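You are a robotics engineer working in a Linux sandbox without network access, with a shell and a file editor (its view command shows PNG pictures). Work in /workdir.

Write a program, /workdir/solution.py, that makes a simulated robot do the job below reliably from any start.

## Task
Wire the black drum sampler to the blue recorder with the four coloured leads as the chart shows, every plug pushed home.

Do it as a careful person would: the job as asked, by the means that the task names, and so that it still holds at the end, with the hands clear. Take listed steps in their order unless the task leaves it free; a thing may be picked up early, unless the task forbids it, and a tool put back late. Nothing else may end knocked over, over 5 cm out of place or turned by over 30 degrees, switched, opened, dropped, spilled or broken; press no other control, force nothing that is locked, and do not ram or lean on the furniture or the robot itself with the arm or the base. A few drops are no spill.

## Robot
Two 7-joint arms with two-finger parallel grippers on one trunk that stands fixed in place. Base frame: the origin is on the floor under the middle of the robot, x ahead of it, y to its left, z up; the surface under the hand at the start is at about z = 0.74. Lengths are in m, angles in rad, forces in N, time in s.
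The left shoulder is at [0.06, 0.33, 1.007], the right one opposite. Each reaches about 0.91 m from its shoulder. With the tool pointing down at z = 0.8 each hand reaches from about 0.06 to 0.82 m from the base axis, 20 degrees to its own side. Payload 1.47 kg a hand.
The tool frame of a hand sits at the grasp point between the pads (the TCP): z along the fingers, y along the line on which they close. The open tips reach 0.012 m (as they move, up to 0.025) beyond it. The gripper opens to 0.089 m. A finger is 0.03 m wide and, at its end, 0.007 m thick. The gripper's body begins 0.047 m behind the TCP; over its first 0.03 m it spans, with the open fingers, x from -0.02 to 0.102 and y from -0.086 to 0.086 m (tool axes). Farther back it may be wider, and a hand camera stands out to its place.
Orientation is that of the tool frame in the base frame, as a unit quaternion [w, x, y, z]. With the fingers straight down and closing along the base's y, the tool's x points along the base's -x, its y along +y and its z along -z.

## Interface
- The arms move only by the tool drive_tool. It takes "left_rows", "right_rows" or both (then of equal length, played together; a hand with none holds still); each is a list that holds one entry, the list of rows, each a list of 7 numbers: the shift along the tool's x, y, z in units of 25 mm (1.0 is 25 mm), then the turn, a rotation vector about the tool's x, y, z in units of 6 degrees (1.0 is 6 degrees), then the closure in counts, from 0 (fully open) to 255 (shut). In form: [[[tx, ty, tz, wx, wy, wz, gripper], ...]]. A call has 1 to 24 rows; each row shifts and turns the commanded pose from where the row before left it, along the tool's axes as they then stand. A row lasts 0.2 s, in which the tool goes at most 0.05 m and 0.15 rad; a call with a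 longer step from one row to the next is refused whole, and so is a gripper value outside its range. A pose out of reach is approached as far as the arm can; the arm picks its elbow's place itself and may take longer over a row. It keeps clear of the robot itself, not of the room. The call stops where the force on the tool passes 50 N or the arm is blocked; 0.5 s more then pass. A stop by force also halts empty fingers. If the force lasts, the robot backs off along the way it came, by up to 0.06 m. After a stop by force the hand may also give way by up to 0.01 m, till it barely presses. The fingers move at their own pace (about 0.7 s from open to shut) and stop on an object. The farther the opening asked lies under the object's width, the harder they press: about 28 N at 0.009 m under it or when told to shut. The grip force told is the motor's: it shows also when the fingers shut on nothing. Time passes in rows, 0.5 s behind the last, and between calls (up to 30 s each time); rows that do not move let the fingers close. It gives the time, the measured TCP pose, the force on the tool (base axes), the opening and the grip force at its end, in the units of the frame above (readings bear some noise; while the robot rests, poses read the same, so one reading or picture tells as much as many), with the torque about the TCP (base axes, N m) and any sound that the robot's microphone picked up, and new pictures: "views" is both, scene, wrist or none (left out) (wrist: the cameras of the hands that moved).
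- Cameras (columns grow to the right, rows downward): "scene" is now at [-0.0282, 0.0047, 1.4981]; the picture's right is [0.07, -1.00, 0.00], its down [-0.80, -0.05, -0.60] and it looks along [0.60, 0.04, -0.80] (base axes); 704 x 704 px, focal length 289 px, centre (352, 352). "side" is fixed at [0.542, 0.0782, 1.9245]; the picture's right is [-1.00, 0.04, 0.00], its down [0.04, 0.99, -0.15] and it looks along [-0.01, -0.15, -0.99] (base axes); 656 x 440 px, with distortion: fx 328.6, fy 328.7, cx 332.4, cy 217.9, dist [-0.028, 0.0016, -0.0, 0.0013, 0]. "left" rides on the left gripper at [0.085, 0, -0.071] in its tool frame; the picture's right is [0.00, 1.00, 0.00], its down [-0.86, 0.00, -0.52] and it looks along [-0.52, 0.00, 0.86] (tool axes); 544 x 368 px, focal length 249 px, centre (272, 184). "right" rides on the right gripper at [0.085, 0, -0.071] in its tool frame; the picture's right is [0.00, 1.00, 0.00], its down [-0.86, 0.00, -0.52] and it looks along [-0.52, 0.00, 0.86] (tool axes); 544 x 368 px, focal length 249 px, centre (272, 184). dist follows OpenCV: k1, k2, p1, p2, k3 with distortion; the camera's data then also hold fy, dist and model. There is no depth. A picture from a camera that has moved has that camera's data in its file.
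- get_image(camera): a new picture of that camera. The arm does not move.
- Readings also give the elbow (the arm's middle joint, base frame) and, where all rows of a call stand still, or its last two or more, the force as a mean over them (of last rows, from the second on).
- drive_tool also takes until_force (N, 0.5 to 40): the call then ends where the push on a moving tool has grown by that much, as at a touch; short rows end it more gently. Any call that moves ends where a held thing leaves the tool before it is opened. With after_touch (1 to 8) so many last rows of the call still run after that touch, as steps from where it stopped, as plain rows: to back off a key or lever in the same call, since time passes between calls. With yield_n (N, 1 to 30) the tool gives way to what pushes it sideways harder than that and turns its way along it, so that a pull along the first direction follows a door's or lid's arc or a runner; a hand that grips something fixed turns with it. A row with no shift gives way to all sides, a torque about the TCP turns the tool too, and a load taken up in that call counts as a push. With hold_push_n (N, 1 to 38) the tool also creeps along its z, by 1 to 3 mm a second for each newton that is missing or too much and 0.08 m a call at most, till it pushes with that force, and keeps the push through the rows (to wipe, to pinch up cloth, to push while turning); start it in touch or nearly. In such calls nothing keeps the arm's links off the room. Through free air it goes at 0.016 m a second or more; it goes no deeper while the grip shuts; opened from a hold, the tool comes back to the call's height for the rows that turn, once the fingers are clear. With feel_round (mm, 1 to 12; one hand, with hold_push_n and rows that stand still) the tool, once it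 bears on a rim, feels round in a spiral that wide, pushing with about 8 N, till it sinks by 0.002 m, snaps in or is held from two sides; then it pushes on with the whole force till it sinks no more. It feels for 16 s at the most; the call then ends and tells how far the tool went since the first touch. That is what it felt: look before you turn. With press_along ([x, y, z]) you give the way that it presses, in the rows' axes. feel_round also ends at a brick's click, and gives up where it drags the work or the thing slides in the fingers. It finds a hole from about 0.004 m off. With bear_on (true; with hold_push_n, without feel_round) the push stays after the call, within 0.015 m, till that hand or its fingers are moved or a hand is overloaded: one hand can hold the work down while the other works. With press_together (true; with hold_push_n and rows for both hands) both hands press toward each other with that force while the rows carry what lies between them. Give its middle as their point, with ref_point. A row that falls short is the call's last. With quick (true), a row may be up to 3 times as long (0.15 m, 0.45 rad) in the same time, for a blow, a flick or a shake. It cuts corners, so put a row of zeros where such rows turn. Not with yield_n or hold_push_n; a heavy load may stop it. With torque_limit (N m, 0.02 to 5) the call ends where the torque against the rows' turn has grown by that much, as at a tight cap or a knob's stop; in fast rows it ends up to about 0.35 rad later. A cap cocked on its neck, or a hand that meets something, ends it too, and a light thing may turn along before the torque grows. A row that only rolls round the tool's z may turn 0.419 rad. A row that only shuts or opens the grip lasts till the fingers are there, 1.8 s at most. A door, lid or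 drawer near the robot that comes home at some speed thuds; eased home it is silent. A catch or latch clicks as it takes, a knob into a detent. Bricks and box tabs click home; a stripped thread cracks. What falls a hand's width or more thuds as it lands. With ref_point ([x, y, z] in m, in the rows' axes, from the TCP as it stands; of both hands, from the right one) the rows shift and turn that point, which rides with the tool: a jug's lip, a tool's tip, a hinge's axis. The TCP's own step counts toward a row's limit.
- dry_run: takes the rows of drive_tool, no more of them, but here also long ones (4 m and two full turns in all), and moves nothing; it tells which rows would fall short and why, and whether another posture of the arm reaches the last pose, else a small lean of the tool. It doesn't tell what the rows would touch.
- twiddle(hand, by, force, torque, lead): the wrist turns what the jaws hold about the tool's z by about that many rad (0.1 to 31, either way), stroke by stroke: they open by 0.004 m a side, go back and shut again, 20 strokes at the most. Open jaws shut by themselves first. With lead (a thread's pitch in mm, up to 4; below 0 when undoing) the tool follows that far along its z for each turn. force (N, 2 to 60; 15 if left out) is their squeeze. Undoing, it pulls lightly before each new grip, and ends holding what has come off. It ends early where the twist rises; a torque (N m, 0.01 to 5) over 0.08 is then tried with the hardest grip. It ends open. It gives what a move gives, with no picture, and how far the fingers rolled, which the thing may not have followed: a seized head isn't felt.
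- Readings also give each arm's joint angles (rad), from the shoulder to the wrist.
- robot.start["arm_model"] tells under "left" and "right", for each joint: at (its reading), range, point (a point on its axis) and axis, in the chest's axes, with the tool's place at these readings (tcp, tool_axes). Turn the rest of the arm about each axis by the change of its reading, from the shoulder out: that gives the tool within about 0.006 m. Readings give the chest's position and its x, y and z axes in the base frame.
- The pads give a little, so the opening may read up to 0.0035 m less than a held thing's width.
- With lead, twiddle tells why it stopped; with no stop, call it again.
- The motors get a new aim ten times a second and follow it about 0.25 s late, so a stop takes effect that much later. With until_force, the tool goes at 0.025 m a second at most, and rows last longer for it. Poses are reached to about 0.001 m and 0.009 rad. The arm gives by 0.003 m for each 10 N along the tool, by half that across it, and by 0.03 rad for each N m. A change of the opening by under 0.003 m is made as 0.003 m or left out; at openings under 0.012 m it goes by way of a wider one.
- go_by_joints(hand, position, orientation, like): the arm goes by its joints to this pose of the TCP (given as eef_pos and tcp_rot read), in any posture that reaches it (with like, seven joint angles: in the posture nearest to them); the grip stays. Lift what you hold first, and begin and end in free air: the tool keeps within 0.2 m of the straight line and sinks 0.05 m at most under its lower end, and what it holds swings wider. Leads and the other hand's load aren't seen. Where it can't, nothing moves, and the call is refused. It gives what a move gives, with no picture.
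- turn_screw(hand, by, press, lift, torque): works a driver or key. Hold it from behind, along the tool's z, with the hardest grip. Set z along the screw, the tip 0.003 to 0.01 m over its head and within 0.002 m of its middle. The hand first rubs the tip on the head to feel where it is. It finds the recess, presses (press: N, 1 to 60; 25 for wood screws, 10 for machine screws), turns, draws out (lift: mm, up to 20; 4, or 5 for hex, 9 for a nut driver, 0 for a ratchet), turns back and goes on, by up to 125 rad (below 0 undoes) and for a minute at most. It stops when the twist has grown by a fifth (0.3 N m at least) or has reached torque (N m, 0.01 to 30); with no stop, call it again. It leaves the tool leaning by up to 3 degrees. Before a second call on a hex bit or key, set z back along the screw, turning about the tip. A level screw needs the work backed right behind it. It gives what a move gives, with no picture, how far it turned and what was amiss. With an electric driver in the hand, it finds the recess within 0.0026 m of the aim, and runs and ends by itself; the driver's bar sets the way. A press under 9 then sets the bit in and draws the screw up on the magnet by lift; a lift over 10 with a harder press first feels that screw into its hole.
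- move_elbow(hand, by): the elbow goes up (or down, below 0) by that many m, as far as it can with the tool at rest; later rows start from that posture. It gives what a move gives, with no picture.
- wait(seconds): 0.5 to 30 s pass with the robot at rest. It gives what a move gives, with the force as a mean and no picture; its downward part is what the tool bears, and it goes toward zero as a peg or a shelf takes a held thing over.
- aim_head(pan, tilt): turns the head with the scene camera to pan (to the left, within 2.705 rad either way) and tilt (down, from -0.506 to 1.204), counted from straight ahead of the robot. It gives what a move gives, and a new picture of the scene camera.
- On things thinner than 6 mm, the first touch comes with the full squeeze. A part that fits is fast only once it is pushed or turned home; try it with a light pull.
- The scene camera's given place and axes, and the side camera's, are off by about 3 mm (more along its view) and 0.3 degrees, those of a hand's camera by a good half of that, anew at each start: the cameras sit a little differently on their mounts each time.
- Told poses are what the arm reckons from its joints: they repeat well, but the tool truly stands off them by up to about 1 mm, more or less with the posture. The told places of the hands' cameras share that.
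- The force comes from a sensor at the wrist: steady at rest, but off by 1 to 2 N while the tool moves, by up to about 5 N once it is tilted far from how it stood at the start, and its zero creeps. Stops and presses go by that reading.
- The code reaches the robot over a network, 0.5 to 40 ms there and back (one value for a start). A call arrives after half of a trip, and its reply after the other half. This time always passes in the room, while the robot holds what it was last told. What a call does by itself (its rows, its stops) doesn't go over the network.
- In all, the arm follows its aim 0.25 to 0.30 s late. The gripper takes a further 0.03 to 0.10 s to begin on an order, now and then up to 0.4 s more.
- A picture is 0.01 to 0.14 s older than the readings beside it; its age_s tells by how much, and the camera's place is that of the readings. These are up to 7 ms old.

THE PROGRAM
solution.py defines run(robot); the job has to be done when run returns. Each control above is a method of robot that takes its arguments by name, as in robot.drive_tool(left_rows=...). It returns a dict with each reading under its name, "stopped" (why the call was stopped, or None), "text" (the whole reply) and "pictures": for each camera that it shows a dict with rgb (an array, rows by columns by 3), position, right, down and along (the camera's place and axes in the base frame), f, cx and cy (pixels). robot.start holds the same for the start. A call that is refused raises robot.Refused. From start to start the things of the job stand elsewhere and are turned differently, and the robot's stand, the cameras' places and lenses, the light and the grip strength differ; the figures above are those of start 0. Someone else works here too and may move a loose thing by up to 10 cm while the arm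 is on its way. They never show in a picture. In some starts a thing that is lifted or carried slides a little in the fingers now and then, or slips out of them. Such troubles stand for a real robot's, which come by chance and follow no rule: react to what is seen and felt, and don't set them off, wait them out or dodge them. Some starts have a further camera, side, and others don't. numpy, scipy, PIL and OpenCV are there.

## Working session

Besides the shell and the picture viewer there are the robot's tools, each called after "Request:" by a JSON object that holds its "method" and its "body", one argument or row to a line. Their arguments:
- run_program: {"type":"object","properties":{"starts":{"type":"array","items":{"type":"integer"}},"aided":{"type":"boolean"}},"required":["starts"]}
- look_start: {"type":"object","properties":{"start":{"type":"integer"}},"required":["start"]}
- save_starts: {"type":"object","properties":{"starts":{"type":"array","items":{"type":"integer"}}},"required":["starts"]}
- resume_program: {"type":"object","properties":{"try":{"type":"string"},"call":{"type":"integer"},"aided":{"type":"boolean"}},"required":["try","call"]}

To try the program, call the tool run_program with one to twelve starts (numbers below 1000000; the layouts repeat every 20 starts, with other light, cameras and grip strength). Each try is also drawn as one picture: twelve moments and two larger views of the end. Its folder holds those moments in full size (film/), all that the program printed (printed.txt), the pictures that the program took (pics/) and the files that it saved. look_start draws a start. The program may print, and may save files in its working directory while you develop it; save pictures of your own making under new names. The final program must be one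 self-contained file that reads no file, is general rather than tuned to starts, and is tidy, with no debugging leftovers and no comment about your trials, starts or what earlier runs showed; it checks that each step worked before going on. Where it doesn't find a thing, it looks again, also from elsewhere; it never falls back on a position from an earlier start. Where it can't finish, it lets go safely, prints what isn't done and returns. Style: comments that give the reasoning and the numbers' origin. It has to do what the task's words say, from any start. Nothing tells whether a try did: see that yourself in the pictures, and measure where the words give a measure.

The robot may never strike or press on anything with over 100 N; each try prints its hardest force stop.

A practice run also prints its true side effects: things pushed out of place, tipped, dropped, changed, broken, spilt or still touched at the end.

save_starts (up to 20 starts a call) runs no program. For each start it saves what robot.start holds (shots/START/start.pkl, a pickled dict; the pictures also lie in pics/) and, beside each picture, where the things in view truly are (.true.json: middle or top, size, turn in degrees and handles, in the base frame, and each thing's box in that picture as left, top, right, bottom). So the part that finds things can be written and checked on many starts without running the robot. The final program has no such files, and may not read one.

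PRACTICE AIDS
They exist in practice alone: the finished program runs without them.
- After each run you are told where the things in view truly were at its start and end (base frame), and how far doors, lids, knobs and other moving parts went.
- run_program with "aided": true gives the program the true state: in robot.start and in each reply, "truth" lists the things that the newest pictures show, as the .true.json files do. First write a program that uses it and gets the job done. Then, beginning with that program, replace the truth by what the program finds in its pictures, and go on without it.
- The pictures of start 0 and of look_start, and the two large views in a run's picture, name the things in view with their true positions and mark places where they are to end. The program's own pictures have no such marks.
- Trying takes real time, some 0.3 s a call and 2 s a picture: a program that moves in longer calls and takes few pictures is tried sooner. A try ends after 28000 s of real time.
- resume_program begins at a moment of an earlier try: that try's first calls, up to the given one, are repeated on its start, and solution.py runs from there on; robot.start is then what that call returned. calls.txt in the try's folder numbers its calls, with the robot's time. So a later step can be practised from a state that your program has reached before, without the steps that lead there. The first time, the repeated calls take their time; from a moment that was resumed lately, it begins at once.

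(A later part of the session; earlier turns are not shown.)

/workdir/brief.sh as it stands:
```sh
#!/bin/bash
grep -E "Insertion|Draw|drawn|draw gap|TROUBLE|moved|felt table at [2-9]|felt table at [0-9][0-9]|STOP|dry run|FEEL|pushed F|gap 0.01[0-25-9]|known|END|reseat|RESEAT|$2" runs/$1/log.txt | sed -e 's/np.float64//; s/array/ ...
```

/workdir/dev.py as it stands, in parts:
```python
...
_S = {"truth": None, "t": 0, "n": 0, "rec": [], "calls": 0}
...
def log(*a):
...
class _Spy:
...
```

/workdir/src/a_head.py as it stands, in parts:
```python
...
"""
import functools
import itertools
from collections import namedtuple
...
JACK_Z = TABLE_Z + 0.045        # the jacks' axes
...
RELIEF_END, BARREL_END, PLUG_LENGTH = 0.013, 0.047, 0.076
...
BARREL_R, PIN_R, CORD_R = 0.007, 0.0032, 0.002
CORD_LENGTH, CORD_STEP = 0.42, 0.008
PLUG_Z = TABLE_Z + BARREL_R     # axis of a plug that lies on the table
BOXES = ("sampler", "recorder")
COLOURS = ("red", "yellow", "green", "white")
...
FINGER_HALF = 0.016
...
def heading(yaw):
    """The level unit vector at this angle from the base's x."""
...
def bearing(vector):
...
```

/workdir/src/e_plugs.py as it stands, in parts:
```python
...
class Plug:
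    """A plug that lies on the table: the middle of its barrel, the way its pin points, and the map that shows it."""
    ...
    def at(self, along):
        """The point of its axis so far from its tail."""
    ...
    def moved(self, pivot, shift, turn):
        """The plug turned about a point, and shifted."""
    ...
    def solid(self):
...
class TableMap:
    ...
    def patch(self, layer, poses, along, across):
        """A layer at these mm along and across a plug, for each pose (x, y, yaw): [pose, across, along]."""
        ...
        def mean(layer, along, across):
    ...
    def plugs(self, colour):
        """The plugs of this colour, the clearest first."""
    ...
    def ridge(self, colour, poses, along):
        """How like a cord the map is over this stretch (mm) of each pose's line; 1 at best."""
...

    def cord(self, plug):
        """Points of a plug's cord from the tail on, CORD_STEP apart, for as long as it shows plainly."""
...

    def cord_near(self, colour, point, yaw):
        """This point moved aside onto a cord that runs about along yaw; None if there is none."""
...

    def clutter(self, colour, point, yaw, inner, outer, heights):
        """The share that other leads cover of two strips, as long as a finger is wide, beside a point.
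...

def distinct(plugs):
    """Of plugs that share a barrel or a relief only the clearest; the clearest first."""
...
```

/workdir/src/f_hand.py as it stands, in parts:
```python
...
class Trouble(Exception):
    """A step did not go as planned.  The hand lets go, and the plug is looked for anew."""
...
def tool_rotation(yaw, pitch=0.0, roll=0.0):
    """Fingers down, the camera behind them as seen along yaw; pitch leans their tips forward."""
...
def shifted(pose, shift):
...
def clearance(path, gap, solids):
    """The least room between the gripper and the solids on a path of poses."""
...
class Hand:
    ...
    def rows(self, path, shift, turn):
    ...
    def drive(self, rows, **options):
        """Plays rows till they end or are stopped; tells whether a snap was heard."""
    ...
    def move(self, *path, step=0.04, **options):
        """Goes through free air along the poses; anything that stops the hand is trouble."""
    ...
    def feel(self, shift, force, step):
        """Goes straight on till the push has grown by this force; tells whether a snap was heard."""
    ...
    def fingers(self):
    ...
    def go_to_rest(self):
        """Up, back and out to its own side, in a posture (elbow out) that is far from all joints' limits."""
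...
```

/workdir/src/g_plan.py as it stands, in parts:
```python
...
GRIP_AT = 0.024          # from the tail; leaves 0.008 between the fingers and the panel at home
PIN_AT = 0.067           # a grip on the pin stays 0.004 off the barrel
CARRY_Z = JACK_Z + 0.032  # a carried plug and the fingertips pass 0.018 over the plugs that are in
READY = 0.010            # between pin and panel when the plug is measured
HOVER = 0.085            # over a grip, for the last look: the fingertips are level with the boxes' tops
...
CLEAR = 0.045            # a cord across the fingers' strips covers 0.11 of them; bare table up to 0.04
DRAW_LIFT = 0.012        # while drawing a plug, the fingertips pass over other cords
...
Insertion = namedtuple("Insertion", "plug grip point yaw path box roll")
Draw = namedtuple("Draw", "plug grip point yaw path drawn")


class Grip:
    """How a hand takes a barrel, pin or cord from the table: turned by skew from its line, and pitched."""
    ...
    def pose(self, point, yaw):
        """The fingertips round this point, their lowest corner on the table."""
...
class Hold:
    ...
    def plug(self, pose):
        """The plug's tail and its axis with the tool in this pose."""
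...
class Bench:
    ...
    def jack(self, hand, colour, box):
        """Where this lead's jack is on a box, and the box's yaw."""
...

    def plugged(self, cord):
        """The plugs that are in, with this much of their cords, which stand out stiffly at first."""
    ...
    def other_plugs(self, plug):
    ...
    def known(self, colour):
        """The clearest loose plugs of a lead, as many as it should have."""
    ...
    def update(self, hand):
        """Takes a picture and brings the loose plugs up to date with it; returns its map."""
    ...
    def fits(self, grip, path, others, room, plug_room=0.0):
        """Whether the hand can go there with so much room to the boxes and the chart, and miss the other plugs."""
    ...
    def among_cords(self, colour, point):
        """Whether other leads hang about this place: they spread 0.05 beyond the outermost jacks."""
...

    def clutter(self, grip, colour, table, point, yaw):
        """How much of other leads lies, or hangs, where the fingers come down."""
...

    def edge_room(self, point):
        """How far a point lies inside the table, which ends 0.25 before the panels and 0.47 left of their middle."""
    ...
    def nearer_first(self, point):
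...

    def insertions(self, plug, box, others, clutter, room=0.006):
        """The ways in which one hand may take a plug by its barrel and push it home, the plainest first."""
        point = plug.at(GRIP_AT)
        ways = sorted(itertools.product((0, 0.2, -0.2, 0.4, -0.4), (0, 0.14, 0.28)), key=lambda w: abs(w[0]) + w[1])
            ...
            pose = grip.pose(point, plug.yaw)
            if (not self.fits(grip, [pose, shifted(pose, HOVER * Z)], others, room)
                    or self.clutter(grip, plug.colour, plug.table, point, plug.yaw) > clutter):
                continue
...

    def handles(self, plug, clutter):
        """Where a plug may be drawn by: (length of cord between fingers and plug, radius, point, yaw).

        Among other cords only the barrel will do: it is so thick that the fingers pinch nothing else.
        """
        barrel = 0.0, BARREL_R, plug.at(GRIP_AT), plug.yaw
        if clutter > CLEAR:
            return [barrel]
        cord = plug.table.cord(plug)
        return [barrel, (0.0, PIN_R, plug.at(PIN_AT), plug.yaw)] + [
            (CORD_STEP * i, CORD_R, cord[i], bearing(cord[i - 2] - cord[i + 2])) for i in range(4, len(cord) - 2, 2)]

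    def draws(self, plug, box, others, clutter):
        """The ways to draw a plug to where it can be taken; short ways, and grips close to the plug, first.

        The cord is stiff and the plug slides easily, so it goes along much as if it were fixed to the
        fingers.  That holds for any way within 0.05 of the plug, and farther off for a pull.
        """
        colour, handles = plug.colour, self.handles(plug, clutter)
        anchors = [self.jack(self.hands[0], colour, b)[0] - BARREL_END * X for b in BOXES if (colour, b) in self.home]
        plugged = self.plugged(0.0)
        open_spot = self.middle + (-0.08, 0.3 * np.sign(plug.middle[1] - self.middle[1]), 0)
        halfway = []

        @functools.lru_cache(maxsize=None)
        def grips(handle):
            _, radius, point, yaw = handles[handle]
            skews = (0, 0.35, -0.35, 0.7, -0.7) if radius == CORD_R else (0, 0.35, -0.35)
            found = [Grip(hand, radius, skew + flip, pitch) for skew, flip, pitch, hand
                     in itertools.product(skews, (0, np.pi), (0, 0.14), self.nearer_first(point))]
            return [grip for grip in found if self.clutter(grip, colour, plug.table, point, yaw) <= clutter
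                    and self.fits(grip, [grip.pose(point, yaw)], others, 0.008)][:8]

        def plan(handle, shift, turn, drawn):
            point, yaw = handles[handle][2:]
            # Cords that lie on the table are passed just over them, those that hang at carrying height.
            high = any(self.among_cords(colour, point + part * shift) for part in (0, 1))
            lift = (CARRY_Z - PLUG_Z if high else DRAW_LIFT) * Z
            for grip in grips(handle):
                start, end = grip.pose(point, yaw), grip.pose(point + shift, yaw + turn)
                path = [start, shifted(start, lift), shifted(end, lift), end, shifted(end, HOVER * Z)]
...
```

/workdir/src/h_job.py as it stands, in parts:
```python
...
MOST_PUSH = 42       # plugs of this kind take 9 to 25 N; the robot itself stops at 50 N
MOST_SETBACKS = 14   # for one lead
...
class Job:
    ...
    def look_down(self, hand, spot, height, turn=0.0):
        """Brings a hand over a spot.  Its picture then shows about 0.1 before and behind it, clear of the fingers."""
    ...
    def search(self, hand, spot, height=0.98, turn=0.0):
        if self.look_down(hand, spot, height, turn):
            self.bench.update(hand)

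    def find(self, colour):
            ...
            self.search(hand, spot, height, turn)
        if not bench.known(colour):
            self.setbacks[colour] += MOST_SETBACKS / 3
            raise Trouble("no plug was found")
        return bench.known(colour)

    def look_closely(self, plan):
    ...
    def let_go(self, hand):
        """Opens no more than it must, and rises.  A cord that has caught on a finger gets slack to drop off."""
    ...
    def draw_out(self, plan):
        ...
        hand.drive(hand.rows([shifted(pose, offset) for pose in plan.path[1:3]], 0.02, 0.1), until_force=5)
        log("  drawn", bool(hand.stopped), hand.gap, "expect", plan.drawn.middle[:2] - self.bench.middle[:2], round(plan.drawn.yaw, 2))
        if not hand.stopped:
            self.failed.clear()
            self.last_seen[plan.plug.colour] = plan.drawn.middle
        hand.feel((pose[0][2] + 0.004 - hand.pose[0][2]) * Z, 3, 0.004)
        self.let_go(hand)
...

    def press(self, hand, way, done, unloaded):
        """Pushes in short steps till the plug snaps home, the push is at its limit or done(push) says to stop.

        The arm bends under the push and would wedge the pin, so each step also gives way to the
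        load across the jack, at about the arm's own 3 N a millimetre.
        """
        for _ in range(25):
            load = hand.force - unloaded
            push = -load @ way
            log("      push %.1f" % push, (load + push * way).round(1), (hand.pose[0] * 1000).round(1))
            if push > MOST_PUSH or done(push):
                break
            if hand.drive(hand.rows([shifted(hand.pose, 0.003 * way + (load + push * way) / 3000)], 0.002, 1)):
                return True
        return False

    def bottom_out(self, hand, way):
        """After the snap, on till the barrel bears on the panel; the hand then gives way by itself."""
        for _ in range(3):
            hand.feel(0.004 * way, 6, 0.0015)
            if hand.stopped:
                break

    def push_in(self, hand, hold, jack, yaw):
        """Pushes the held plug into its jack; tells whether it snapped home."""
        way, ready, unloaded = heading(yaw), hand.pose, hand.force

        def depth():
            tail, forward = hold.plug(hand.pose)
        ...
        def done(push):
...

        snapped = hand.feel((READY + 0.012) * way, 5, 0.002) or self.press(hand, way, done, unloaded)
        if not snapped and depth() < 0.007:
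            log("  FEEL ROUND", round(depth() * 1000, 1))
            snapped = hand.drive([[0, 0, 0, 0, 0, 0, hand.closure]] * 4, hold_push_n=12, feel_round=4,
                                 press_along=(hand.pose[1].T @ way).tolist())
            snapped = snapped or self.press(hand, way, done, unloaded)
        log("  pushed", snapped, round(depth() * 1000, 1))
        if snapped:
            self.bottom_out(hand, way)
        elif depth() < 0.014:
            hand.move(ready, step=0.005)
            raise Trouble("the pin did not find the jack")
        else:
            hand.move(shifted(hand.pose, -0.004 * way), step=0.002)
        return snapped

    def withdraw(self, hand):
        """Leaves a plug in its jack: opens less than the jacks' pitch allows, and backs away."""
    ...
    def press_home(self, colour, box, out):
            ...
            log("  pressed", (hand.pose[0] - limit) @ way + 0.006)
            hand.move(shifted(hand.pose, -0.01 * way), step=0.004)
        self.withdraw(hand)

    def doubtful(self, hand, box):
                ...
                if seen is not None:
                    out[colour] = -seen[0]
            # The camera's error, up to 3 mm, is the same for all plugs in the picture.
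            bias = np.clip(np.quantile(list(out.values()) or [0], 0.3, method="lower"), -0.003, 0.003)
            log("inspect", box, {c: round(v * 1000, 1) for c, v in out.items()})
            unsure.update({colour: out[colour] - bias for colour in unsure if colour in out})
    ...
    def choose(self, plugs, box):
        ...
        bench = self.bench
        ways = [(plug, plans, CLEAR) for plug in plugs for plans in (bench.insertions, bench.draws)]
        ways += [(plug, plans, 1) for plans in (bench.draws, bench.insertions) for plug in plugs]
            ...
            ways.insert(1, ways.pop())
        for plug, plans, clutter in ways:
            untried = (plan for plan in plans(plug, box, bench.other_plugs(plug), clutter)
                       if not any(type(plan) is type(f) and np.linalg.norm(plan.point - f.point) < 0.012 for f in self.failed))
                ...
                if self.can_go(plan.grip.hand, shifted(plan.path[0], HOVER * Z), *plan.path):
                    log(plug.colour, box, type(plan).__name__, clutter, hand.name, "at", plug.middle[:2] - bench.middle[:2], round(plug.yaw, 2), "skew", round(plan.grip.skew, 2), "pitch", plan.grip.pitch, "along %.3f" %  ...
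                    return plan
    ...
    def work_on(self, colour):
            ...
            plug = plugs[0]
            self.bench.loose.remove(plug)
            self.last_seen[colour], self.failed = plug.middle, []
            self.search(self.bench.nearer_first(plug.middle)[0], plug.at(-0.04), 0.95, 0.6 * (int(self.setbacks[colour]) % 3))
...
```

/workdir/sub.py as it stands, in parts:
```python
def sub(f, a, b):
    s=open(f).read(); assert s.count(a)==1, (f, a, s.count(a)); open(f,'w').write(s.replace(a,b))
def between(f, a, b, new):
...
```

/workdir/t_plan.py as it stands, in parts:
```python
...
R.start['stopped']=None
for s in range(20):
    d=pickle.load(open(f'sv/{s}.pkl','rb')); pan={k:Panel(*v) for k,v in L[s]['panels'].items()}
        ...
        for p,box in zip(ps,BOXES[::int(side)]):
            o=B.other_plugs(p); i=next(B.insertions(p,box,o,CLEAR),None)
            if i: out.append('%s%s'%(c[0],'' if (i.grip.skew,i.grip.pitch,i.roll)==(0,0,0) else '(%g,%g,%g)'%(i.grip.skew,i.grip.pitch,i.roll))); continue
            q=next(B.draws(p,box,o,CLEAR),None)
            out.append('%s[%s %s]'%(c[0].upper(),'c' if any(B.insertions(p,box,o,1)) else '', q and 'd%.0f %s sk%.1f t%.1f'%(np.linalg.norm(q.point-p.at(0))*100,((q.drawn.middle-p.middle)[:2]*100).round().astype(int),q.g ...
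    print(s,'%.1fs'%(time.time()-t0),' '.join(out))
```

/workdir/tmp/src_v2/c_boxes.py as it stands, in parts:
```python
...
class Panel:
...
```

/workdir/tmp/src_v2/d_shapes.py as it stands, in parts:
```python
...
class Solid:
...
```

```bash
cd /workdir && sed -n '/^ 293.6/,/^ 381/p' runs/017_start7/log.txt | sed 's/np.float64//g' | cut -c1-170; sed -n '/^ 664.7/,/^ 679/p' runs/017_start7/log.txt | cut -c1-120;  python3 pic.py 017_start5 tmp/m.png 3 0.9 115 141 169 194 220 497 503 552 557
```

```text
 293.6 #198 green recorder Insertion 0.045 left at [0.057 0.298] 0.2 skew 0 pitch 0 along 0.024 -0.5
 296.0 #200   seen-true along 0.4 across -1.5 z 0.0 yaw -1.8 tilt 87 score 1.00
 296.0 #200   clutter 0.014 0.031
 305.5 #207   felt table at 0.5 True
 307.4 #209   gap 0.0135
 341.3 #215    ready true [0.545, -0.266, 0.785] true-model [0.3 0.3 0. ] yaw 0.0 tilt 88 gap 0.0135
 341.3 #215   aim [-2.4 -2.5 -1.6] [ 0.  -1.9 -2.4]
 341.3 #215   correction 1.2
 345.7 #219       push 0.3 [ 0.  -0.2 -0.3] [ 540.3 -256.8  801.2]
 346.6 #220       push 5.7 [-0.   3.4  1.2] [ 540.3 -256.9  801.3]
 347.6 #221       push 9.3 [-0.   4.7  2. ] [ 540.4 -256.8  801.3]
 348.6 #222       push 12.3 [-0.   4.8  2. ] [ 540.5 -256.6  801.5]
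 348.6 #222   FEEL ROUND -0.8
 350.8 #223    > STOP stopped in row 4 (left hand): it sank and bears again, or is held from two sides; the commanded pose is now the measured one
 350.8 #223       push 1.1 [ 0.  -0.5  0.6] [ 553.1 -254.2  801.7]
 351.8 #224       push 6.7 [-0.   3.7  1.9] [ 553.1 -254.2  801.7]
 352.7 #225       push 10.8 [-0.   4.5  1.5] [ 553.2 -254.2  801.8]
 353.7 #226       push 13.5 [-0.   2.5  1.5] [ 553.3 -254.2  801.8]
 354.6 #227       push 17.4 [-0.   5.1  1.8] [ 553.5 -254.3  801.8]
 355.6 #228       push 19.8 [-0.   3.1  0.7] [ 553.6 -254.3  801.8]
 356.6 #229       push 23.6 [-0.   4.6  1.1] [ 553.8 -254.2  801.9]
 357.5 #230       push 25.6 [-0.   2.9  1.2] [ 554.  -254.1  801.9]
 358.5 #231       push 24.7 [ 0.  -0.1 -0.2] [ 556.1 -254.4  801.3]
 359.5 #232       push 24.0 [ 0.  -1.6 -0.8] [ 559.5 -254.9  800.8]
 360.4 #233       push 26.8 [-0.   1.6 -0.4] [ 561.  -255.   800.6]
 361.4 #234       push 29.7 [-0.   2.3  0.1] [ 561.5 -255.1  800.6]
 362.3 #235       push 28.8 [-0.   0.8 -0.5] [ 565.4 -255.3  800.7]
 363.3 #236       push 33.9 [-0.   3.5  0.5] [ 565.7 -255.4  800.7]
 364.3 #237       push 33.0 [-0.   1.3  0.7] [ 567.5 -255.4  801. ]
 365.2 #238       push 33.5 [-0.   0.2  1.4] [ 570.6 -255.4  800.7]
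 366.2 #239       push 32.7 [ 0.  -0.4 -0.6] [ 573.7 -255.4  800.7]
 367.1 #240       push 39.0 [-0.   5.2  1.5] [ 573.8 -255.5  800.7]
 368.1 #241       push 44.4 [-0.   6.5  1.3] [ 573.8 -255.5  800.7]
 368.1 #241   pushed False 31.4
 371.8 #244    > STOP stopped in row 2 (left hand): the arm was blocked (hand on something outside); the commanded pose is now the measured one
 371.8 #244 TROUBLE green the left hand did not get where it should: stopped in row 2 (left hand): the arm was blocked (hand on something outside); the commanded pose is 
 381.5 #248 white recorder Insertion 0.045 right at [ 0.148 -0.313] -0.26 skew 0 pitch 0 along 0.024 0.0
 664.7 #427   PRESS HOME green recorder 0.006797789486653328 gap 0.0076
 665.9 #428       push 0.3 [ 0.  -0.7 -0.1] [ 532.6 -257.4  799.6]
 666.9 #429       push 5.2 [-0.   2.1 -0.1] [ 532.7 -257.6  799.9]
 667.9 #430       push 9.7 [-0.   4.5  1.4] [ 532.8 -257.5  799.9]
 668.8 #431       push 12.9 [-0.   4.6  1.1] [ 532.9 -257.5  799.9]
 669.8 #432       push 15.1 [-0.   2.7  1. ] [ 533.  -257.4  799.8]
 670.8 #433       push 17.8 [-0.   2.5  0.6] [ 533.1 -257.4  799.9]
 671.7 #434       push 20.1 [-0.   2.5  1. ] [ 534.5 -257.2  799.6]
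 672.7 #435    > drive_tool heard: snap
 672.7 #435   pressed -0.004299437195577656
 679.9 #442 inspect sampler {'red': np.float64(-0.3), 'yellow': np.float64(-0.2), 'green': np.float64(-0.1), 'white': np
```

View /workdir/tmp/m.png

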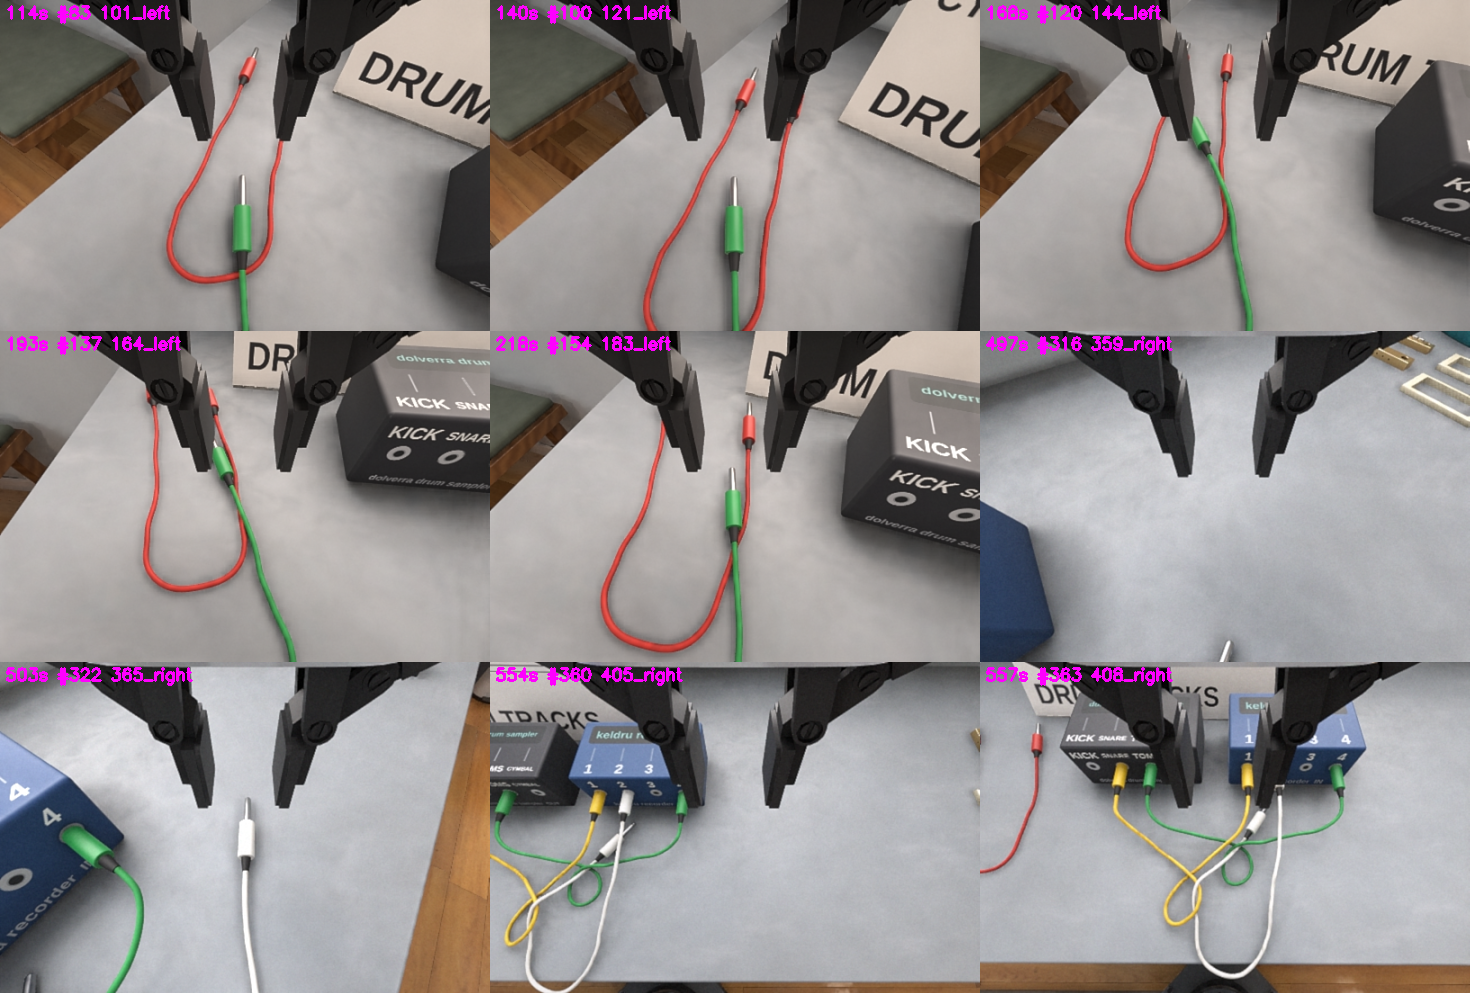

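```bash
cd /workdir && python3 - <<'E'
from sub import *
f='src/e_plugs.py'
between(f,'    def cord(self, plug):','    def cord_near(','''    def shown_at(self, points):
        """Where points in space show in the map: what lies higher, farther from the camera."""
        return self.eye + (points - self.eye) * (PLUG_Z - self.eye[2]) / (points[..., 2:] - self.eye[2])

    def cord(self, colour, tail, yaw):
        """Follows a cord from the tail of a plug that points along yaw, for as long as it shows plainly.

        Returns (length from the tail, point, yaw of the way back to the tail) at every second step.
        """
        points, yaw = [self.shown_at(tail)], yaw + np.pi
        turns = np.linspace(-0.6, 0.6, 25)
        while len(points) * CORD_STEP < CORD_LENGTH:
            # Looking 20 mm ahead bridges a cord that lies across.
            scores = self.ridge(colour, [(*points[-1][:2], yaw + turn) for turn in turns], np.arange(4, 21, 2))
            best = np.argmax(scores - 0.15 * np.abs(turns))
            if scores[best] < 0.15:
                break
            yaw += turns[best]
            points.append(points[-1] + CORD_STEP * heading(yaw))
        return [(CORD_STEP * i, points[i], bearing(points[i - 2] - points[i + 2])) for i in range(4, len(points) - 2, 2)]

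''')
between(f,'    def clutter(self, colour','def distinct(','''    def clutter(self, colour, points, yaw, inner, outer):
        """The most that other leads cover of two strips, as long as a finger is wide, beside any of these points."""
        across = np.linspace(inner, outer, 8) * 1000
        strips = [(x, y, yaw) for x, y, _ in self.shown_at(points)], np.linspace(-18, 18, 19), np.append(-across, across)
        return sum(self.patch(other + " cord", *strips).mean((1, 2)).max() for other in COLOURS if other != colour)


''')
f='src/g_plan.py'
sub(f,'''Draw = namedtuple("Draw", "plug grip point yaw path drawn")
''','''Draw = namedtuple("Draw", "plug grip point yaw path end")
# Where a loose plug may be drawn by; behind is the length of cord between the fingers and the plug.
Handle = namedtuple("Handle", "behind radius point yaw")
''')
sub(f,'''    def plugged(self, cord):''','''    def anchor(self, colour):
        """The tail of this lead's plug that is in; None if none is."""
        boxes = [box for box in BOXES if (colour, box) in self.home]
        return self.jack(self.hands[0], colour, boxes[0])[0] - BARREL_END * X if boxes else None

    def plugged(self, cord):''')
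between(f,'    def clutter(self, grip','    def edge_room(','''    def clutter(self, grip, colour, table, point, yaw, spare=0.0):
        """How much of other leads lies, or hangs, where the fingers come down, or so far to either side."""
        heights = np.arange(0, JACK_Z - PLUG_Z, 0.009) if self.among_cords(colour, point) else [0]
        points = [point + aside * heading(yaw + np.pi / 2) + height * Z for aside in {-spare, 0, spare} for height in heights]
        return table.clutter(colour, np.array(points), yaw + grip.skew, grip.radius + 0.001, grip.gap / 2 + 0.008)

''')
sub(f,'''    def insertions(self, plug, box, others, clutter, room=0.006):
        """The ways in which one hand may take a plug by its barrel and push it home, the plainest first."""
''','''    def insertions(self, plug, box, clutter, spare=0.0, others=None):
        """The ways in which one hand may take a plug by its barrel and push it home, the plainest first."""
        others = self.other_plugs(plug) if others is None else others
''')
sub(f,'''shifted(pose, HOVER * Z)], others, room)
                    or self.clutter(grip, plug.colour, plug.table, point, plug.yaw) > clutter):''','''shifted(pose, HOVER * Z)], others, 0.006 + spare)
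                    or self.clutter(grip, plug.colour, plug.table, point, plug.yaw, spare) > clutter):''')
between(f,'    def handles(self',None,'''    def handles(self, plug, clutter):
        """Among other cords only the barrel will do: it is so thick that the fingers pinch nothing else."""
        barrel = Handle(0.0, BARREL_R, plug.at(GRIP_AT), plug.yaw)
        if clutter > CLEAR:
            return [barrel]
        cord = [Handle(length, CORD_R, point, yaw) for length, point, yaw in plug.table.cord(plug.colour, plug.at(0), plug.yaw)]
        return [barrel, Handle(0.0, PIN_R, plug.at(PIN_AT), plug.yaw), *cord]

    def grips(self, plug, handle, clutter):
        """The plainest grips on a handle that have room."""
        _, radius, point, yaw = handle
        skews = (0, 0.35, -0.35, 0.7, -0.7) if radius == CORD_R else (0, 0.35, -0.35)
        grips = (Grip(hand, radius, skew + flip, pitch) for skew, flip, pitch, hand
                 in itertools.product(skews, (0, np.pi), (0, 0.14), self.nearer_first(point)))
        others = self.other_plugs(plug)
        roomy = (grip for grip in grips if self.clutter(grip, plug.colour, plug.table, point, yaw) <= clutter
                 and self.fits(grip, [grip.pose(point, yaw)], others, 0.008))
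        return list(itertools.islice(roomy, 8)) if self.edge_room(point) > FINGER_HALF else []

    def leeway(self, colour, handle):
        """How far a handle may go from the lead's plug that is in, with 0.06 of cord left for its bends."""
        return max(CORD_LENGTH - handle.behind - 0.06, np.linalg.norm(handle.point - self.anchor(colour)))

    def drawing(self, plug, handle, grips, shift, turn):
        """The plan, if there is one, in which one of these grips moves the handle so."""
        _, _, point, yaw = handle
        # Cords that lie on the table are passed just over them, those that hang at carrying height.
        high = any(self.among_cords(plug.colour, point + part * shift) for part in (0, 0.5, 1))
        lift = (CARRY_Z - PLUG_Z if high else DRAW_LIFT) * Z
        for grip in grips:
            start, end = grip.pose(point, yaw), grip.pose(point + shift, yaw + turn)
            path = [start, shifted(start, lift), shifted(end, lift), end, shifted(end, HOVER * Z)]
            if self.fits(grip, path, [], 0.006) and clearance(path, grip.gap, self.plugged(0.0)) > 0:
                yield Draw(plug, grip, point, yaw, path, plug.moved(point, shift, turn).middle)
                break

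    def draws(self, plug, box, clutter):
        """The ways to draw a plug to where it can be taken; short ways, and grips close to the plug, first.

        The cord is stiff and the plug slides easily, so it goes along much as if it were fixed to the
        fingers.  That holds for any way within 0.05 of the plug, and for a pull up to 0.2 from it.
        """
        others, anchor = self.other_plugs(plug), self.anchor(plug.colour)
        options = []
        for handle in self.handles(plug, clutter):
            near = handle.behind < 0.05
            grips = self.grips(plug, handle, clutter) if handle.behind < 0.2 else []
            # A pull is better than a push.
            pull = bearing(handle.point - plug.middle) if handle.behind else plug.yaw
            options += [(length + 0.5 * handle.behind + 0.07 * abs(turn) + 0.02 * abs(way),
                         handle, grips, length * heading(pull + way), turn)
                        for length in (0.04, 0.07, 0.1, 0.14, 0.18, 0.23) if grips
                        for way in (np.arange(-5, 7) * np.pi / 6 if near else np.arange(-2, 3) * 0.3)
                        for turn in ((0, 0.8, -0.8, 1.6, -1.6) if near else (0,))]
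        for _, handle, grips, shift, turn in sorted(options, key=lambda option: option[0]):
            drawn, end = plug.moved(handle.point, shift, turn), handle.point + shift
            # Nothing comes within 0.05 of the table's edge, or gets farther out than the leads lie.
            if (min(map(self.edge_room, (end, drawn.at(0), drawn.at(BARREL_END)))) < 0.05
                    or abs(drawn.middle[1] - self.middle[1]) > 0.42
                    or anchor is not None and np.linalg.norm(end - anchor) > self.leeway(plug.colour, handle)):
                continue
            swept = np.array([plug.moved(handle.point, part * shift, part * turn).at(along)
                              for part in np.linspace(0.2, 1, 9) for along in np.linspace(0, PLUG_LENGTH, 5)])
            # The plug's new place is only a guess, so it needs room to spare.
            if (all(solid.distance(swept) > 0 for solid in self.solids + others)
                    and any(self.insertions(drawn, box, CLEAR, 0.018, others))):
                yield from self.drawing(plug, handle, grips, shift, turn)

    def hauls(self, plug, box, clutter):
        """The ways to pull a lead toward the open table beside the boxes, however its plug may then lie.

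        With one plug in, the cord is also followed from that end; so the loose one needn't be seen.
        """
        colour, anchor = plug.colour, self.anchor(plug.colour)
        handles = self.handles(plug, clutter) if plug.score else []
        if anchor is not None:
            # The first 0.15 of it hang in the air.
            handles += [Handle(CORD_LENGTH - length, CORD_R, point, yaw)
                        for length, point, yaw in plug.table.cord(colour, anchor, 0.0) if length > 0.15]
        side = np.sign((plug.middle if anchor is None else anchor)[1] - self.middle[1])
        spot = np.array([self.middle[0] - 0.09, self.middle[1] + 0.36 * side, PLUG_Z])
        for handle in sorted(handles, key=lambda handle: handle.behind):
            end = spot
            if anchor is not None:
                end = anchor + (spot - anchor) * min(self.leeway(colour, handle) / np.linalg.norm(spot - anchor), 1)
            shift, grips = (end - handle.point) * (1, 1, 0), self.grips(plug, handle, min(clutter, CLEAR) if handle.behind else clutter)
            for turn in np.clip(-plug.yaw, -1.6, 1.6) * np.array([1, 0.5, 0] if handle.behind < 0.05 else [0]):
                if np.linalg.norm(shift) + 0.07 * abs(turn) > 0.05:
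                    yield from self.drawing(plug, handle, grips, shift, turn)


''')
f='src/h_job.py'
sub(f,'''        if self.look_down(hand, spot, height, turn):
            self.bench.update(hand)
''','''        """Looks for plugs round a spot; returns the picture's map, or None."""
        return self.bench.update(hand) if self.look_down(hand, spot, height, turn) else None
''')
sub(f,'''        if not bench.known(colour):
            self.setbacks[colour] += MOST_SETBACKS / 3
            raise Trouble("no plug was found")
        return bench.known(colour)
''','''        if bench.known(colour):
            return bench.known(colour)
        # The plug is buried, or hangs over the table's edge.  Its cord has to do, from the other end on.
        self.setbacks[colour] += 2
        anchor = bench.anchor(colour)
        table = None if anchor is None else self.search(bench.nearer_first(anchor)[0], anchor - 0.08 * X)
        if table is None:
            raise Trouble("no plug was found")
        return [Plug(colour, anchor - 0.15 * X, np.pi, table)]
''')
sub(f,'''"expect", plan.drawn.middle[:2] - self.bench.middle[:2], round(plan.drawn.yaw, 2))''','''"expect", plan.end[:2] - self.bench.middle[:2])''')
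sub(f,'''= plan.drawn.middle
''','''= plan.end
''')
between(f,'        ways = [(plug, plans, CLEAR)','        for plug, plans, clutter in ways:','''        kinds = [[(bench.insertions, CLEAR), (bench.draws, CLEAR)], [(bench.draws, 1)]]
        # Hauling is for when a second look has shown nothing better.
        if self.setbacks[plugs[0].colour] >= 1:
            kinds += [[(bench.hauls, CLEAR)], [(bench.hauls, 1)], [(bench.insertions, 1)]]
        # What still looks like clutter after four draws may be only glare.
        if self.draws % 5 == 4:
            kinds[0].insert(1, (bench.insertions, 1))
        ways = [(plug, plans, clutter) for kind in kinds for plug in plugs for plans, clutter in kind
                if plug.score or plans == bench.hauls]
''')
sub(f,'''plans(plug, box, bench.other_plugs(plug), clutter)''','''plans(plug, box, clutter)''')
sub(f,'''type(plan).__name__, clutter,''','''type(plan).__name__, plans.__name__[0], clutter,''')
sub(f,'''            self.bench.loose.remove(plug)
''','''            self.bench.loose = [p for p in self.bench.loose if p is not plug]
''')
between(f,'    def press(self, hand','    def bottom_out(','''    def press(self, hand, way, done, unloaded):
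        """Pushes in short steps till the plug snaps home; or else, at the most push or when done(push)
        says so, eases off again.  Tells whether it snapped.

        The arm bends under the push and would wedge the pin, so each step also gives way to the
        load across the jack, at about the arm's own 3 N a millimetre.
        """
        def push():
            return (unloaded - hand.force) @ way

        def step(length):
            across = hand.force - unloaded + push() * way
            log("      push %.1f" % push(), across.round(1), (hand.pose[0] * 1000).round(1))
            return hand.drive(hand.rows([shifted(hand.pose, length * way + across / 3000)], 0.002, 1))

        for _ in range(25):
            if push() > MOST_PUSH or done(push()):
                break
            if step(0.003):
                # On till the barrel bears on the panel; at that stop the hand gives way by itself.
                hand.feel(0.012 * way, 6, 0.0015)
                return True
        for _ in range(10):
            if push() > 4:
                step(-0.004)
        return False

''')
between(f,'    def bottom_out(','    def push_in(','')
between(f,'        snapped = hand.feel((READY','    def withdraw(','''        hand.feel((READY + 0.012) * way, 5, 0.002)
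        snapped = self.press(hand, way, done, unloaded)
        if not snapped and depth() < 0.007:
            log("  FEEL ROUND", round(depth() * 1000, 1))
            hand.drive([[0, 0, 0, 0, 0, 0, hand.closure]] * 4, hold_push_n=10, feel_round=4,
                       press_along=(hand.pose[1].T @ way).tolist())
            snapped = self.press(hand, way, done, unloaded)
        log("  pushed", snapped, round(depth() * 1000, 1))
        if not snapped and depth() < 0.014:
            hand.move(ready, step=0.005)
            raise Trouble("the pin did not find the jack")
        return snapped

''')
sub(f,'''            hand.move(shifted(hand.pose, -0.01 * way), step=0.004)
''','')
sub(f,'''                    out[colour] = -seen[0]
''','''                    # Of the two edges that are measured, the one that looks worse.
                    out[colour] = abs(seen[1]) / 2 - seen[0]
''')
sub(f,'''np.quantile(list(out.values()) or [0], 0.3, method="lower"), -0.003, 0.003)''','''np.quantile(list(out.values()) or [0], 0.34, method="lower"), -0.003, 0.003)''')
sub(f,'''{c: round(v * 1000, 1) for c, v in out.items()}''','''{c[0]: round(float(v) * 1000, 1) for c, v in out.items()}''')
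sub('src/a_head.py','import functools\n','')
sub('t_plan.py',"o=B.other_plugs(p); i=next(B.insertions(p,box,o,CLEAR),None)","i=next(B.insertions(p,box,CLEAR),None)")
sub('t_plan.py',"B.draws(p,box,o,CLEAR)","B.draws(p,box,CLEAR)")
sub('t_plan.py',"B.insertions(p,box,o,1)","B.insertions(p,box,1)")
sub('t_plan.py',"((q.drawn.middle-p.middle)","((q.end-p.middle)")
sub('t_plan.py',",q.drawn.yaw-p.yaw)))",",bearing(q.path[0][1][:,1])-bearing(q.path[2][1][:,1]))))")
E
grep -n "bottom_out" src/*.py; ./build.sh && python3 t_plan.py 2>&1 | grep '\[' | cut -c1-200; grep -h -B3 -A3 "heard: snap" runs/017_start3/log.txt | cut -c1-120 | head -24; awk '$1>=44 && $1<=75' runs/017_start3/calls.txt | awk '{printf "%s:%s ",$1,$2}'
```

```text
0 3.8s r r Y[ None] Y[c d7 [ 0 -4] sk0.0 t0.0] G[ d3 [-7 -2] sk-0.3 t0.0] g(0,0,-0.25) w w
1 1.4s r r(0,0,-0.25) Y[ d8 [-13   5] sk0.3 t0.0] y(0,0,0.25) G[ d3 [-7 -2] sk0.0 t0.0] g(0,0,-0.5) w(0,0.14,0) w(0,0.14,0)
2 1.5s r r Y[ d3 [-4  1] sk0.0 t0.0] y G[ d3 [-4  0] sk0.0 t0.0] g(0,0,-0.25) W[ d7 [ 7 -1] sk0.3 t0.0] w
3 1.9s R[c d3 [10  0] sk3.1 t0.0] r(0.2,0,0) Y[ d3 [-4  1] sk0.0 t0.0] y g g(0,0,-0.25) w w
4 3.2s r r Y[ d7 [ 7 -6] sk0.3 t0.8] y g(0,0.14,0) g w w
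5 1.4s r r y(0.4,0.28,0) y g G[c d3 [-7 -1] sk0.3 t0.0] w w
6 1.6s r r y(0.4,0.14,0) y G[ d3 [-7 -2] sk-0.3 t0.0] g(0,0,-0.25) w(-0.4,0,0) w(-0.4,0,0)
7 2.5s r r(0,0,-0.5) y(0,0.28,0) Y[c d3 [-4 -9] sk0.0 t0.0] g g(-0.2,0,-0.5) w w
8 2.6s R[c None] R[c d3 [0 7] sk0.0 t0.0] y y g g W[c d3 [-4  0] sk0.0 t0.0] w
10 0.7s r(0.2,0,0) r(0.4,0,-0.25) y(0,0,0.25) y(0,0.28,0.5) g g(0,0,-0.25) W[ d5 [-3 -2] sk0.0 t0.0] W[ d8 [-5 -5] sk-0.3 t0.0]
12 0.6s r r(0.2,0.14,0) Y[ d14 [-18  -2] sk0.7 t0.0] y(0.2,0.28,0.25) g g(0,0,-0.5) w(0,0.14,0) w(0,0.14,0.25)
13 1.4s r r y(0.2,0,0) Y[c d7 [ 3 -6] sk0.3 t0.0] g g(0,0,-0.25) w w
16 0.5s r r y(0.2,0.28,0) y G[ d3 [-3  2] sk0.0 t0.0] g(0,0,-0.25) w w
18 0.3s r(0,0.28,0) r(0,0.14,0) y y(0,0,0.25) g G[c d3 [-4  1] sk0.0 t0.0] w(-0.2,0.14,0) w(-0.4,0.28,0)
  88.2 #65       push 22.1 [-0.  -3.1  3.2] [557.9 -44.8 805.1]
  89.2 #66       push 19.6 [ 0.   0.1 -1.4] [561.  -45.3 805.1]
  90.1 #67       push 16.3 [ 0.   0.8 -0.3] [566.1 -45.1 804.9]
  91.0 #68    > drive_tool heard: snap
  91.0 #68   pushed True 33.0
 102.4 #78 yellow sampler Insertion 0.045 right at [-0.072 -0.186] -0.85 skew 0 pitch 0 along 0.024 0.0
 105.9 #80   seen-true along -0.2 across -0.9 z 0.0 yaw 0.4 tilt 90 score 0.93
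--
 153.4 #108       push 15.7 [ 0.  -3.5  1.6] [558.1 125.1 805.2]
 154.4 #109       push 13.8 [ 0.  -0.6 -0.5] [561.6 124.6 805. ]
 155.3 #110       push 13.5 [ 0.  -0.2 -0.1] [564.8 124.9 804.9]
 156.3 #111    > drive_tool heard: snap
 156.3 #111   pushed True 31.8
 164.5 #117 green sampler Insertion 0.045 left at [0.053 0.264] -0.33 skew 0 pitch 0 along 0.024 0.0
 167.9 #119   seen-true along 1.9 across 0.3 z 0.0 yaw 0.0 tilt 90 score 1.00
--
 209.3 #143       push 9.1 [-0.   1.   1.4] [562.4  85.3 804.6]
 210.2 #144       push 9.1 [-0.   0.   0.8] [564.6  85.3 804.5]
 211.2 #145       push 8.9 [-0.   0.1 -0.2] [568.5  85.5 804.7]
 212.1 #146    > drive_tool heard: snap
 212.1 #146   pushed True 32.3
 223.5 #156 green recorder Insertion 0.045 left at [0.051 0.308] 0.37 skew 0 pitch 0 along 0.024 -0.25
 226.1 #158   seen-true along 2.1 across 1.0 z 0.0 yaw -2.1 tilt 90 score 0.95
--
44:52.7 45:54.8 46:55.6 47:56.5 48:59.9 49:62.9 50:72.5 51:74.3 52:75.4 53:76.2 54:76.9 55:76.9 56:77.7 57:80.6 58:81.6 59:82.5 60:83.5 61:84.4 62:85.4 63:86.3 64:87.3 65:88.2 66:89.2 67:90.1 68:91.0 69:92.3 70:93.3 71:94.2 72:96.2 73:98.5 74:98.5 75:101.4 
```

```bash
cd /workdir && python3 - <<'E'
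from sub import *
f='src/h_job.py'
sub(f,'''            hand.drive([[0, 0, 0, 0, 0, 0, hand.closure]] * 4, hold_push_n=10, feel_round=4,
                       press_along=(hand.pose[1].T @ way).tolist())
            snapped = self.press(hand, way, done, unloaded)
''','''            snapped = hand.drive([[0, 0, 0, 0, 0, 0, hand.closure]] * 4, hold_push_n=10, feel_round=4,
                                 press_along=(hand.pose[1].T @ way).tolist()) or self.press(hand, way, done, unloaded)
''')
f='src/g_plan.py'
sub(f,'''        for _, handle, grips, shift, turn in sorted(options, key=lambda option: option[0]):
''','''        # The plug's new place is only a guess, so it should have room to spare.
        for spare, (_, handle, grips, shift, turn) in itertools.product((0.018, 0.006), sorted(options, key=lambda o: o[0])):
''')
sub(f,'''            # The plug's new place is only a guess, so it needs room to spare.
''','')
sub(f,'CLEAR, 0.018, others','CLEAR, spare, others')
E
./build.sh && python3 t_plan.py 2>&1 | grep -E '^(0|8) ' | cut -c1-200
cat > tmp/e_resume.py <<'E'

def run(robot):
    robot=_Spy(robot); J=Job(robot); B=J.bench
    for h in J.hands: h.closure=int(round(255*(1-h.gap/0.089)))
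    for h in J.hands: J.let_go(h) if h.pose[0][2]<0.9 else None; h.go_to_rest()
    robot.aim_head(pan=0,tilt=0.85)
    T=[t for t in _S["truth"] if t["name"].endswith(" plug") and t["centre"][2]>0.78]
    ys=[t["centre"][1] for t in T if t["name"]=="yellow plug"]; y0=round((max(ys)-0.125)*20)/20; x=round((T[0]["centre"][0]+0.007)*100)/100
    pan={"sampler":Panel(x,y0+0.105,JACK_Z,0),"recorder":Panel(x,y0-0.105,JACK_Z,0)}
    B.panels={h:pan for h in J.hands}; B.middle=np.array([x,y0,JACK_Z])
    B.solids=[box_solid(p) for p in pan.values()]+[chart_solid(np.array([x+0.215,y0+0.07,0.905]),0)]
    B.wiring={c:dict(sampler=a,recorder=b) for c,(a,b) in zip(COLOURS,[(0,2),(1,0),(2,3),(3,1)])}
    for t in T:
        key=t["name"].split()[0],BOXES[int(t["centre"][1]<y0)]; B.home.add(key); h=J.hands[BOXES.index(key[1])]
        J.seated[key]=h,(B.jack(h,*key)[0]+(-0.023,0,0.0187),tool_rotation(0))
    log(x,y0,B.home)
    J.survey=lambda:None
    J.run(); log("END")
E
./exp.sh tmp/e_resume.py; grep -E "^(22[0-9]|23[0-4]) " runs/015_start10/calls.txt | tr '\n' ';'; grep -E "^(35[5-9]|36[0-3]) " runs/017_start5/calls.txt | tr '\n' ';'
```

```text
0 6.0s r r Y[ None] Y[c d7 [ 0 -4] sk0.0 t0.0] G[ d3 [-7 -2] sk-0.3 t0.0] g(0,0,-0.25) w w
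8 1.8s R[c d8 [-3 -2] sk0.0 t0.0] R[c d3 [0 7] sk0.0 t0.0] y y g g W[c d3 [-4  0] sk0.0 t0.0] w
220 354.5 s drive_tool;221 355.5 s drive_tool;222 356.5 s drive_tool;223 357.5 s drive_tool;224 358.5 s drive_tool;225 359.9 s drive_tool;226 360.9 s drive_tool;227 361.9 s drive_tool;228 361.9 s get_image;229 364.3 s drive_tool;230 366.7 s go_by_joints;231 366.7 s dry_run;232 369.8 s drive_tool;233 370.8 s drive_tool;234 370.8 s get_image;355 548.4 s drive_tool;356 550.4 s go_by_joints;357 550.4 s dry_run;358 553.1 s drive_tool;359 554.1 s drive_tool;360 554.1 s get_image;361 555.1 s dry_run;362 557.3 s drive_tool;363 557.3 s get_image;
```

```bash
cd /workdir && sed -e 's/for s in range(20)/for s in [0]/' -e '/out=\[\]; t0/,$d' t_plan.py > tmp/t1.py && cat >> tmp/t1.py <<'E'
    ps=B.known('yellow'); ps.sort(key=lambda p:-p.middle[1]); p=ps[0]; print([(q.middle-B.middle,q.yaw) for q in ps])
    for h in B.handles(p,CLEAR): print(round(h.behind,3),h.radius,h.point-B.middle,len(B.grips(p,h,CLEAR)),len(B.grips(p,h,1)))
    q=next(B.hauls(p,'recorder',CLEAR),None); print(q and (q.point-B.middle,q.end-B.middle))
E
python3 tmp/t1.py; python3 t_show.py 0 1 4
```

```text
[(array([ 0.16, -0.25, -0.04]), np.float64(-0.6141278194813502)), (array([ 0.13, -0.29, -0.04]), np.float64(-0.5978365758638056))]
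0.0 0.007 [ 0.16 -0.24 -0.04] 0 0
0.0 0.0032 [ 0.19 -0.27 -0.04] 2 2
0.032 0.002 [ 0.11 -0.22 -0.04] 0 0
0.048 0.002 [ 0.1  -0.21 -0.04] 0 0
0.064 0.002 [ 0.08 -0.21 -0.04] 0 0
0.08 0.002 [ 0.06 -0.2  -0.04] 0 0
0.096 0.002 [ 0.05 -0.2  -0.04] 0 0
0.112 0.002 [ 0.03 -0.2  -0.04] 0 0
0.128 0.002 [ 0.02 -0.2  -0.04] 0 0
0.144 0.002 [ 0.   -0.2  -0.04] 0 0
0.16 0.002 [-0.01 -0.19 -0.04] 0 0
None
```

View /workdir/tmp/m.png

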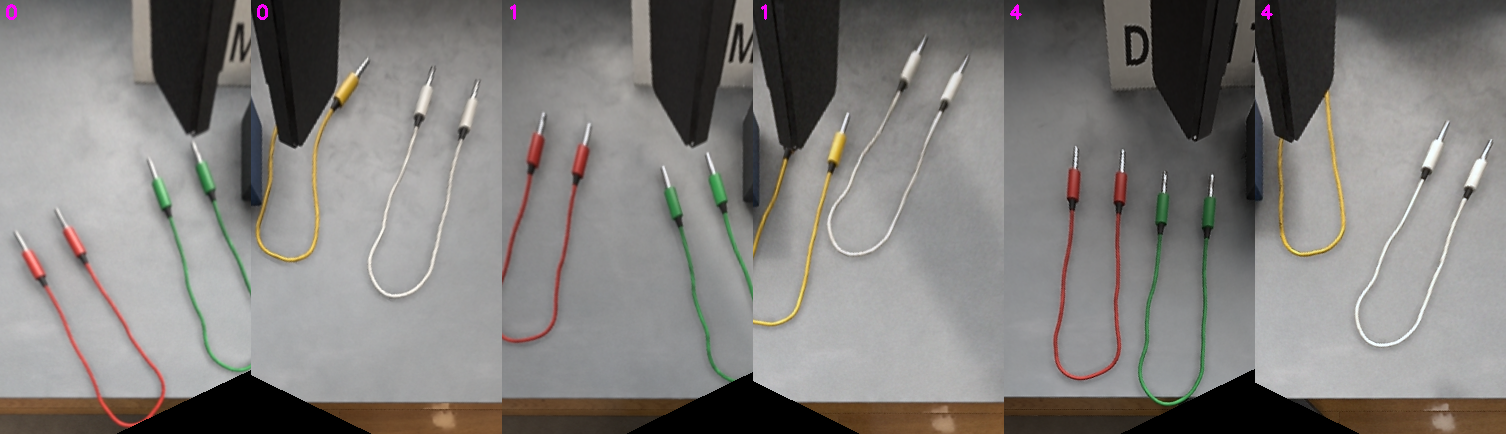

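Request:
{"method": "resume_program", "body": {
  "try": "017_start5",
  "call": 356,
  "aided": true
}}

```text
start 5: the program ran to its end; ended at 1246 s after 388 calls; force stops 0; side effects: none; picture: runs/018_start5/film.png
truly, at the start (base frame, m): red lead middle [0.535, 0.355, 0.743]; red plug middle [0.666, 0.422, 0.747], turned -74.0 degrees; red plug middle [0.682, 0.368, 0.747], turned -74.0 degrees; yellow lead middle [0.465, -0.303, 0.744]; yellow plug middle [0.604, -0.242, 0.747], turned -76.0 degrees; yellow plug middle [0.607, -0.299, 0.747], turned -75.0 degrees; green lead middle [0.361, 0.278, 0.743]; green plug middle [0.502, 0.319, 0.747], turned -81.0 degrees; green plug middle [0.508, 0.261, 0.747], turned -86.0 degrees; white lead middle [0.396, -0.378, 0.743]; white plug middle [0.534, -0.36, 0.747], turned -97.0 degrees; white plug middle [0.546, -0.412, 0.747], turned -95.0 degrees
truly, at the end (base frame, m): red lead middle [0.431, 0.022, 0.772]; red plug middle [0.533, -0.125, 0.785], turned -90.0 degrees; red plug middle [0.533, 0.165, 0.785], turned -89.0 degrees; yellow lead middle [0.424, 0.022, 0.759]; yellow plug middle [0.533, -0.045, 0.785], turned -90.0 degrees; yellow plug middle [0.533, 0.125, 0.785], turned -90.0 degrees; green lead middle [0.467, -0.034, 0.781]; green plug middle [0.532, -0.165, 0.785], turned -90.0 degrees; green plug middle [0.533, 0.085, 0.785], turned -89.0 degrees; white lead middle [0.436, -0.036, 0.782]; white plug middle [0.533, 0.045, 0.785], turned 85.0 degrees; white plug middle [0.533, -0.085, 0.785], turned -90.0 degrees; black pickup middle [0.416, -0.66, 0.755], turned -90.0 degrees; pickup ring middle [0.526, -0.66, 0.744], turned -90.0 degrees; gold pickup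 middle [0.416, -0.75, 0.755], turned -90.0 degrees; pickup ring middle [0.526, -0.75, 0.744], turned -90.0 degrees
truly, parts that move: second window handle turns from 0 (shut) to 90 (open) degrees: 0 at the start, 0 to 0 on the way, 0 at the end
white lead: no way was found to take the plug; trying again
white lead: no way was found to take the plug; trying again
white lead: the right hand did not get where it should: stopped in row 8 (right hand): the force on the tool changed by as much as was asked; the commanded pose now lies on the row's line, as far along as the tool got; trying again
```

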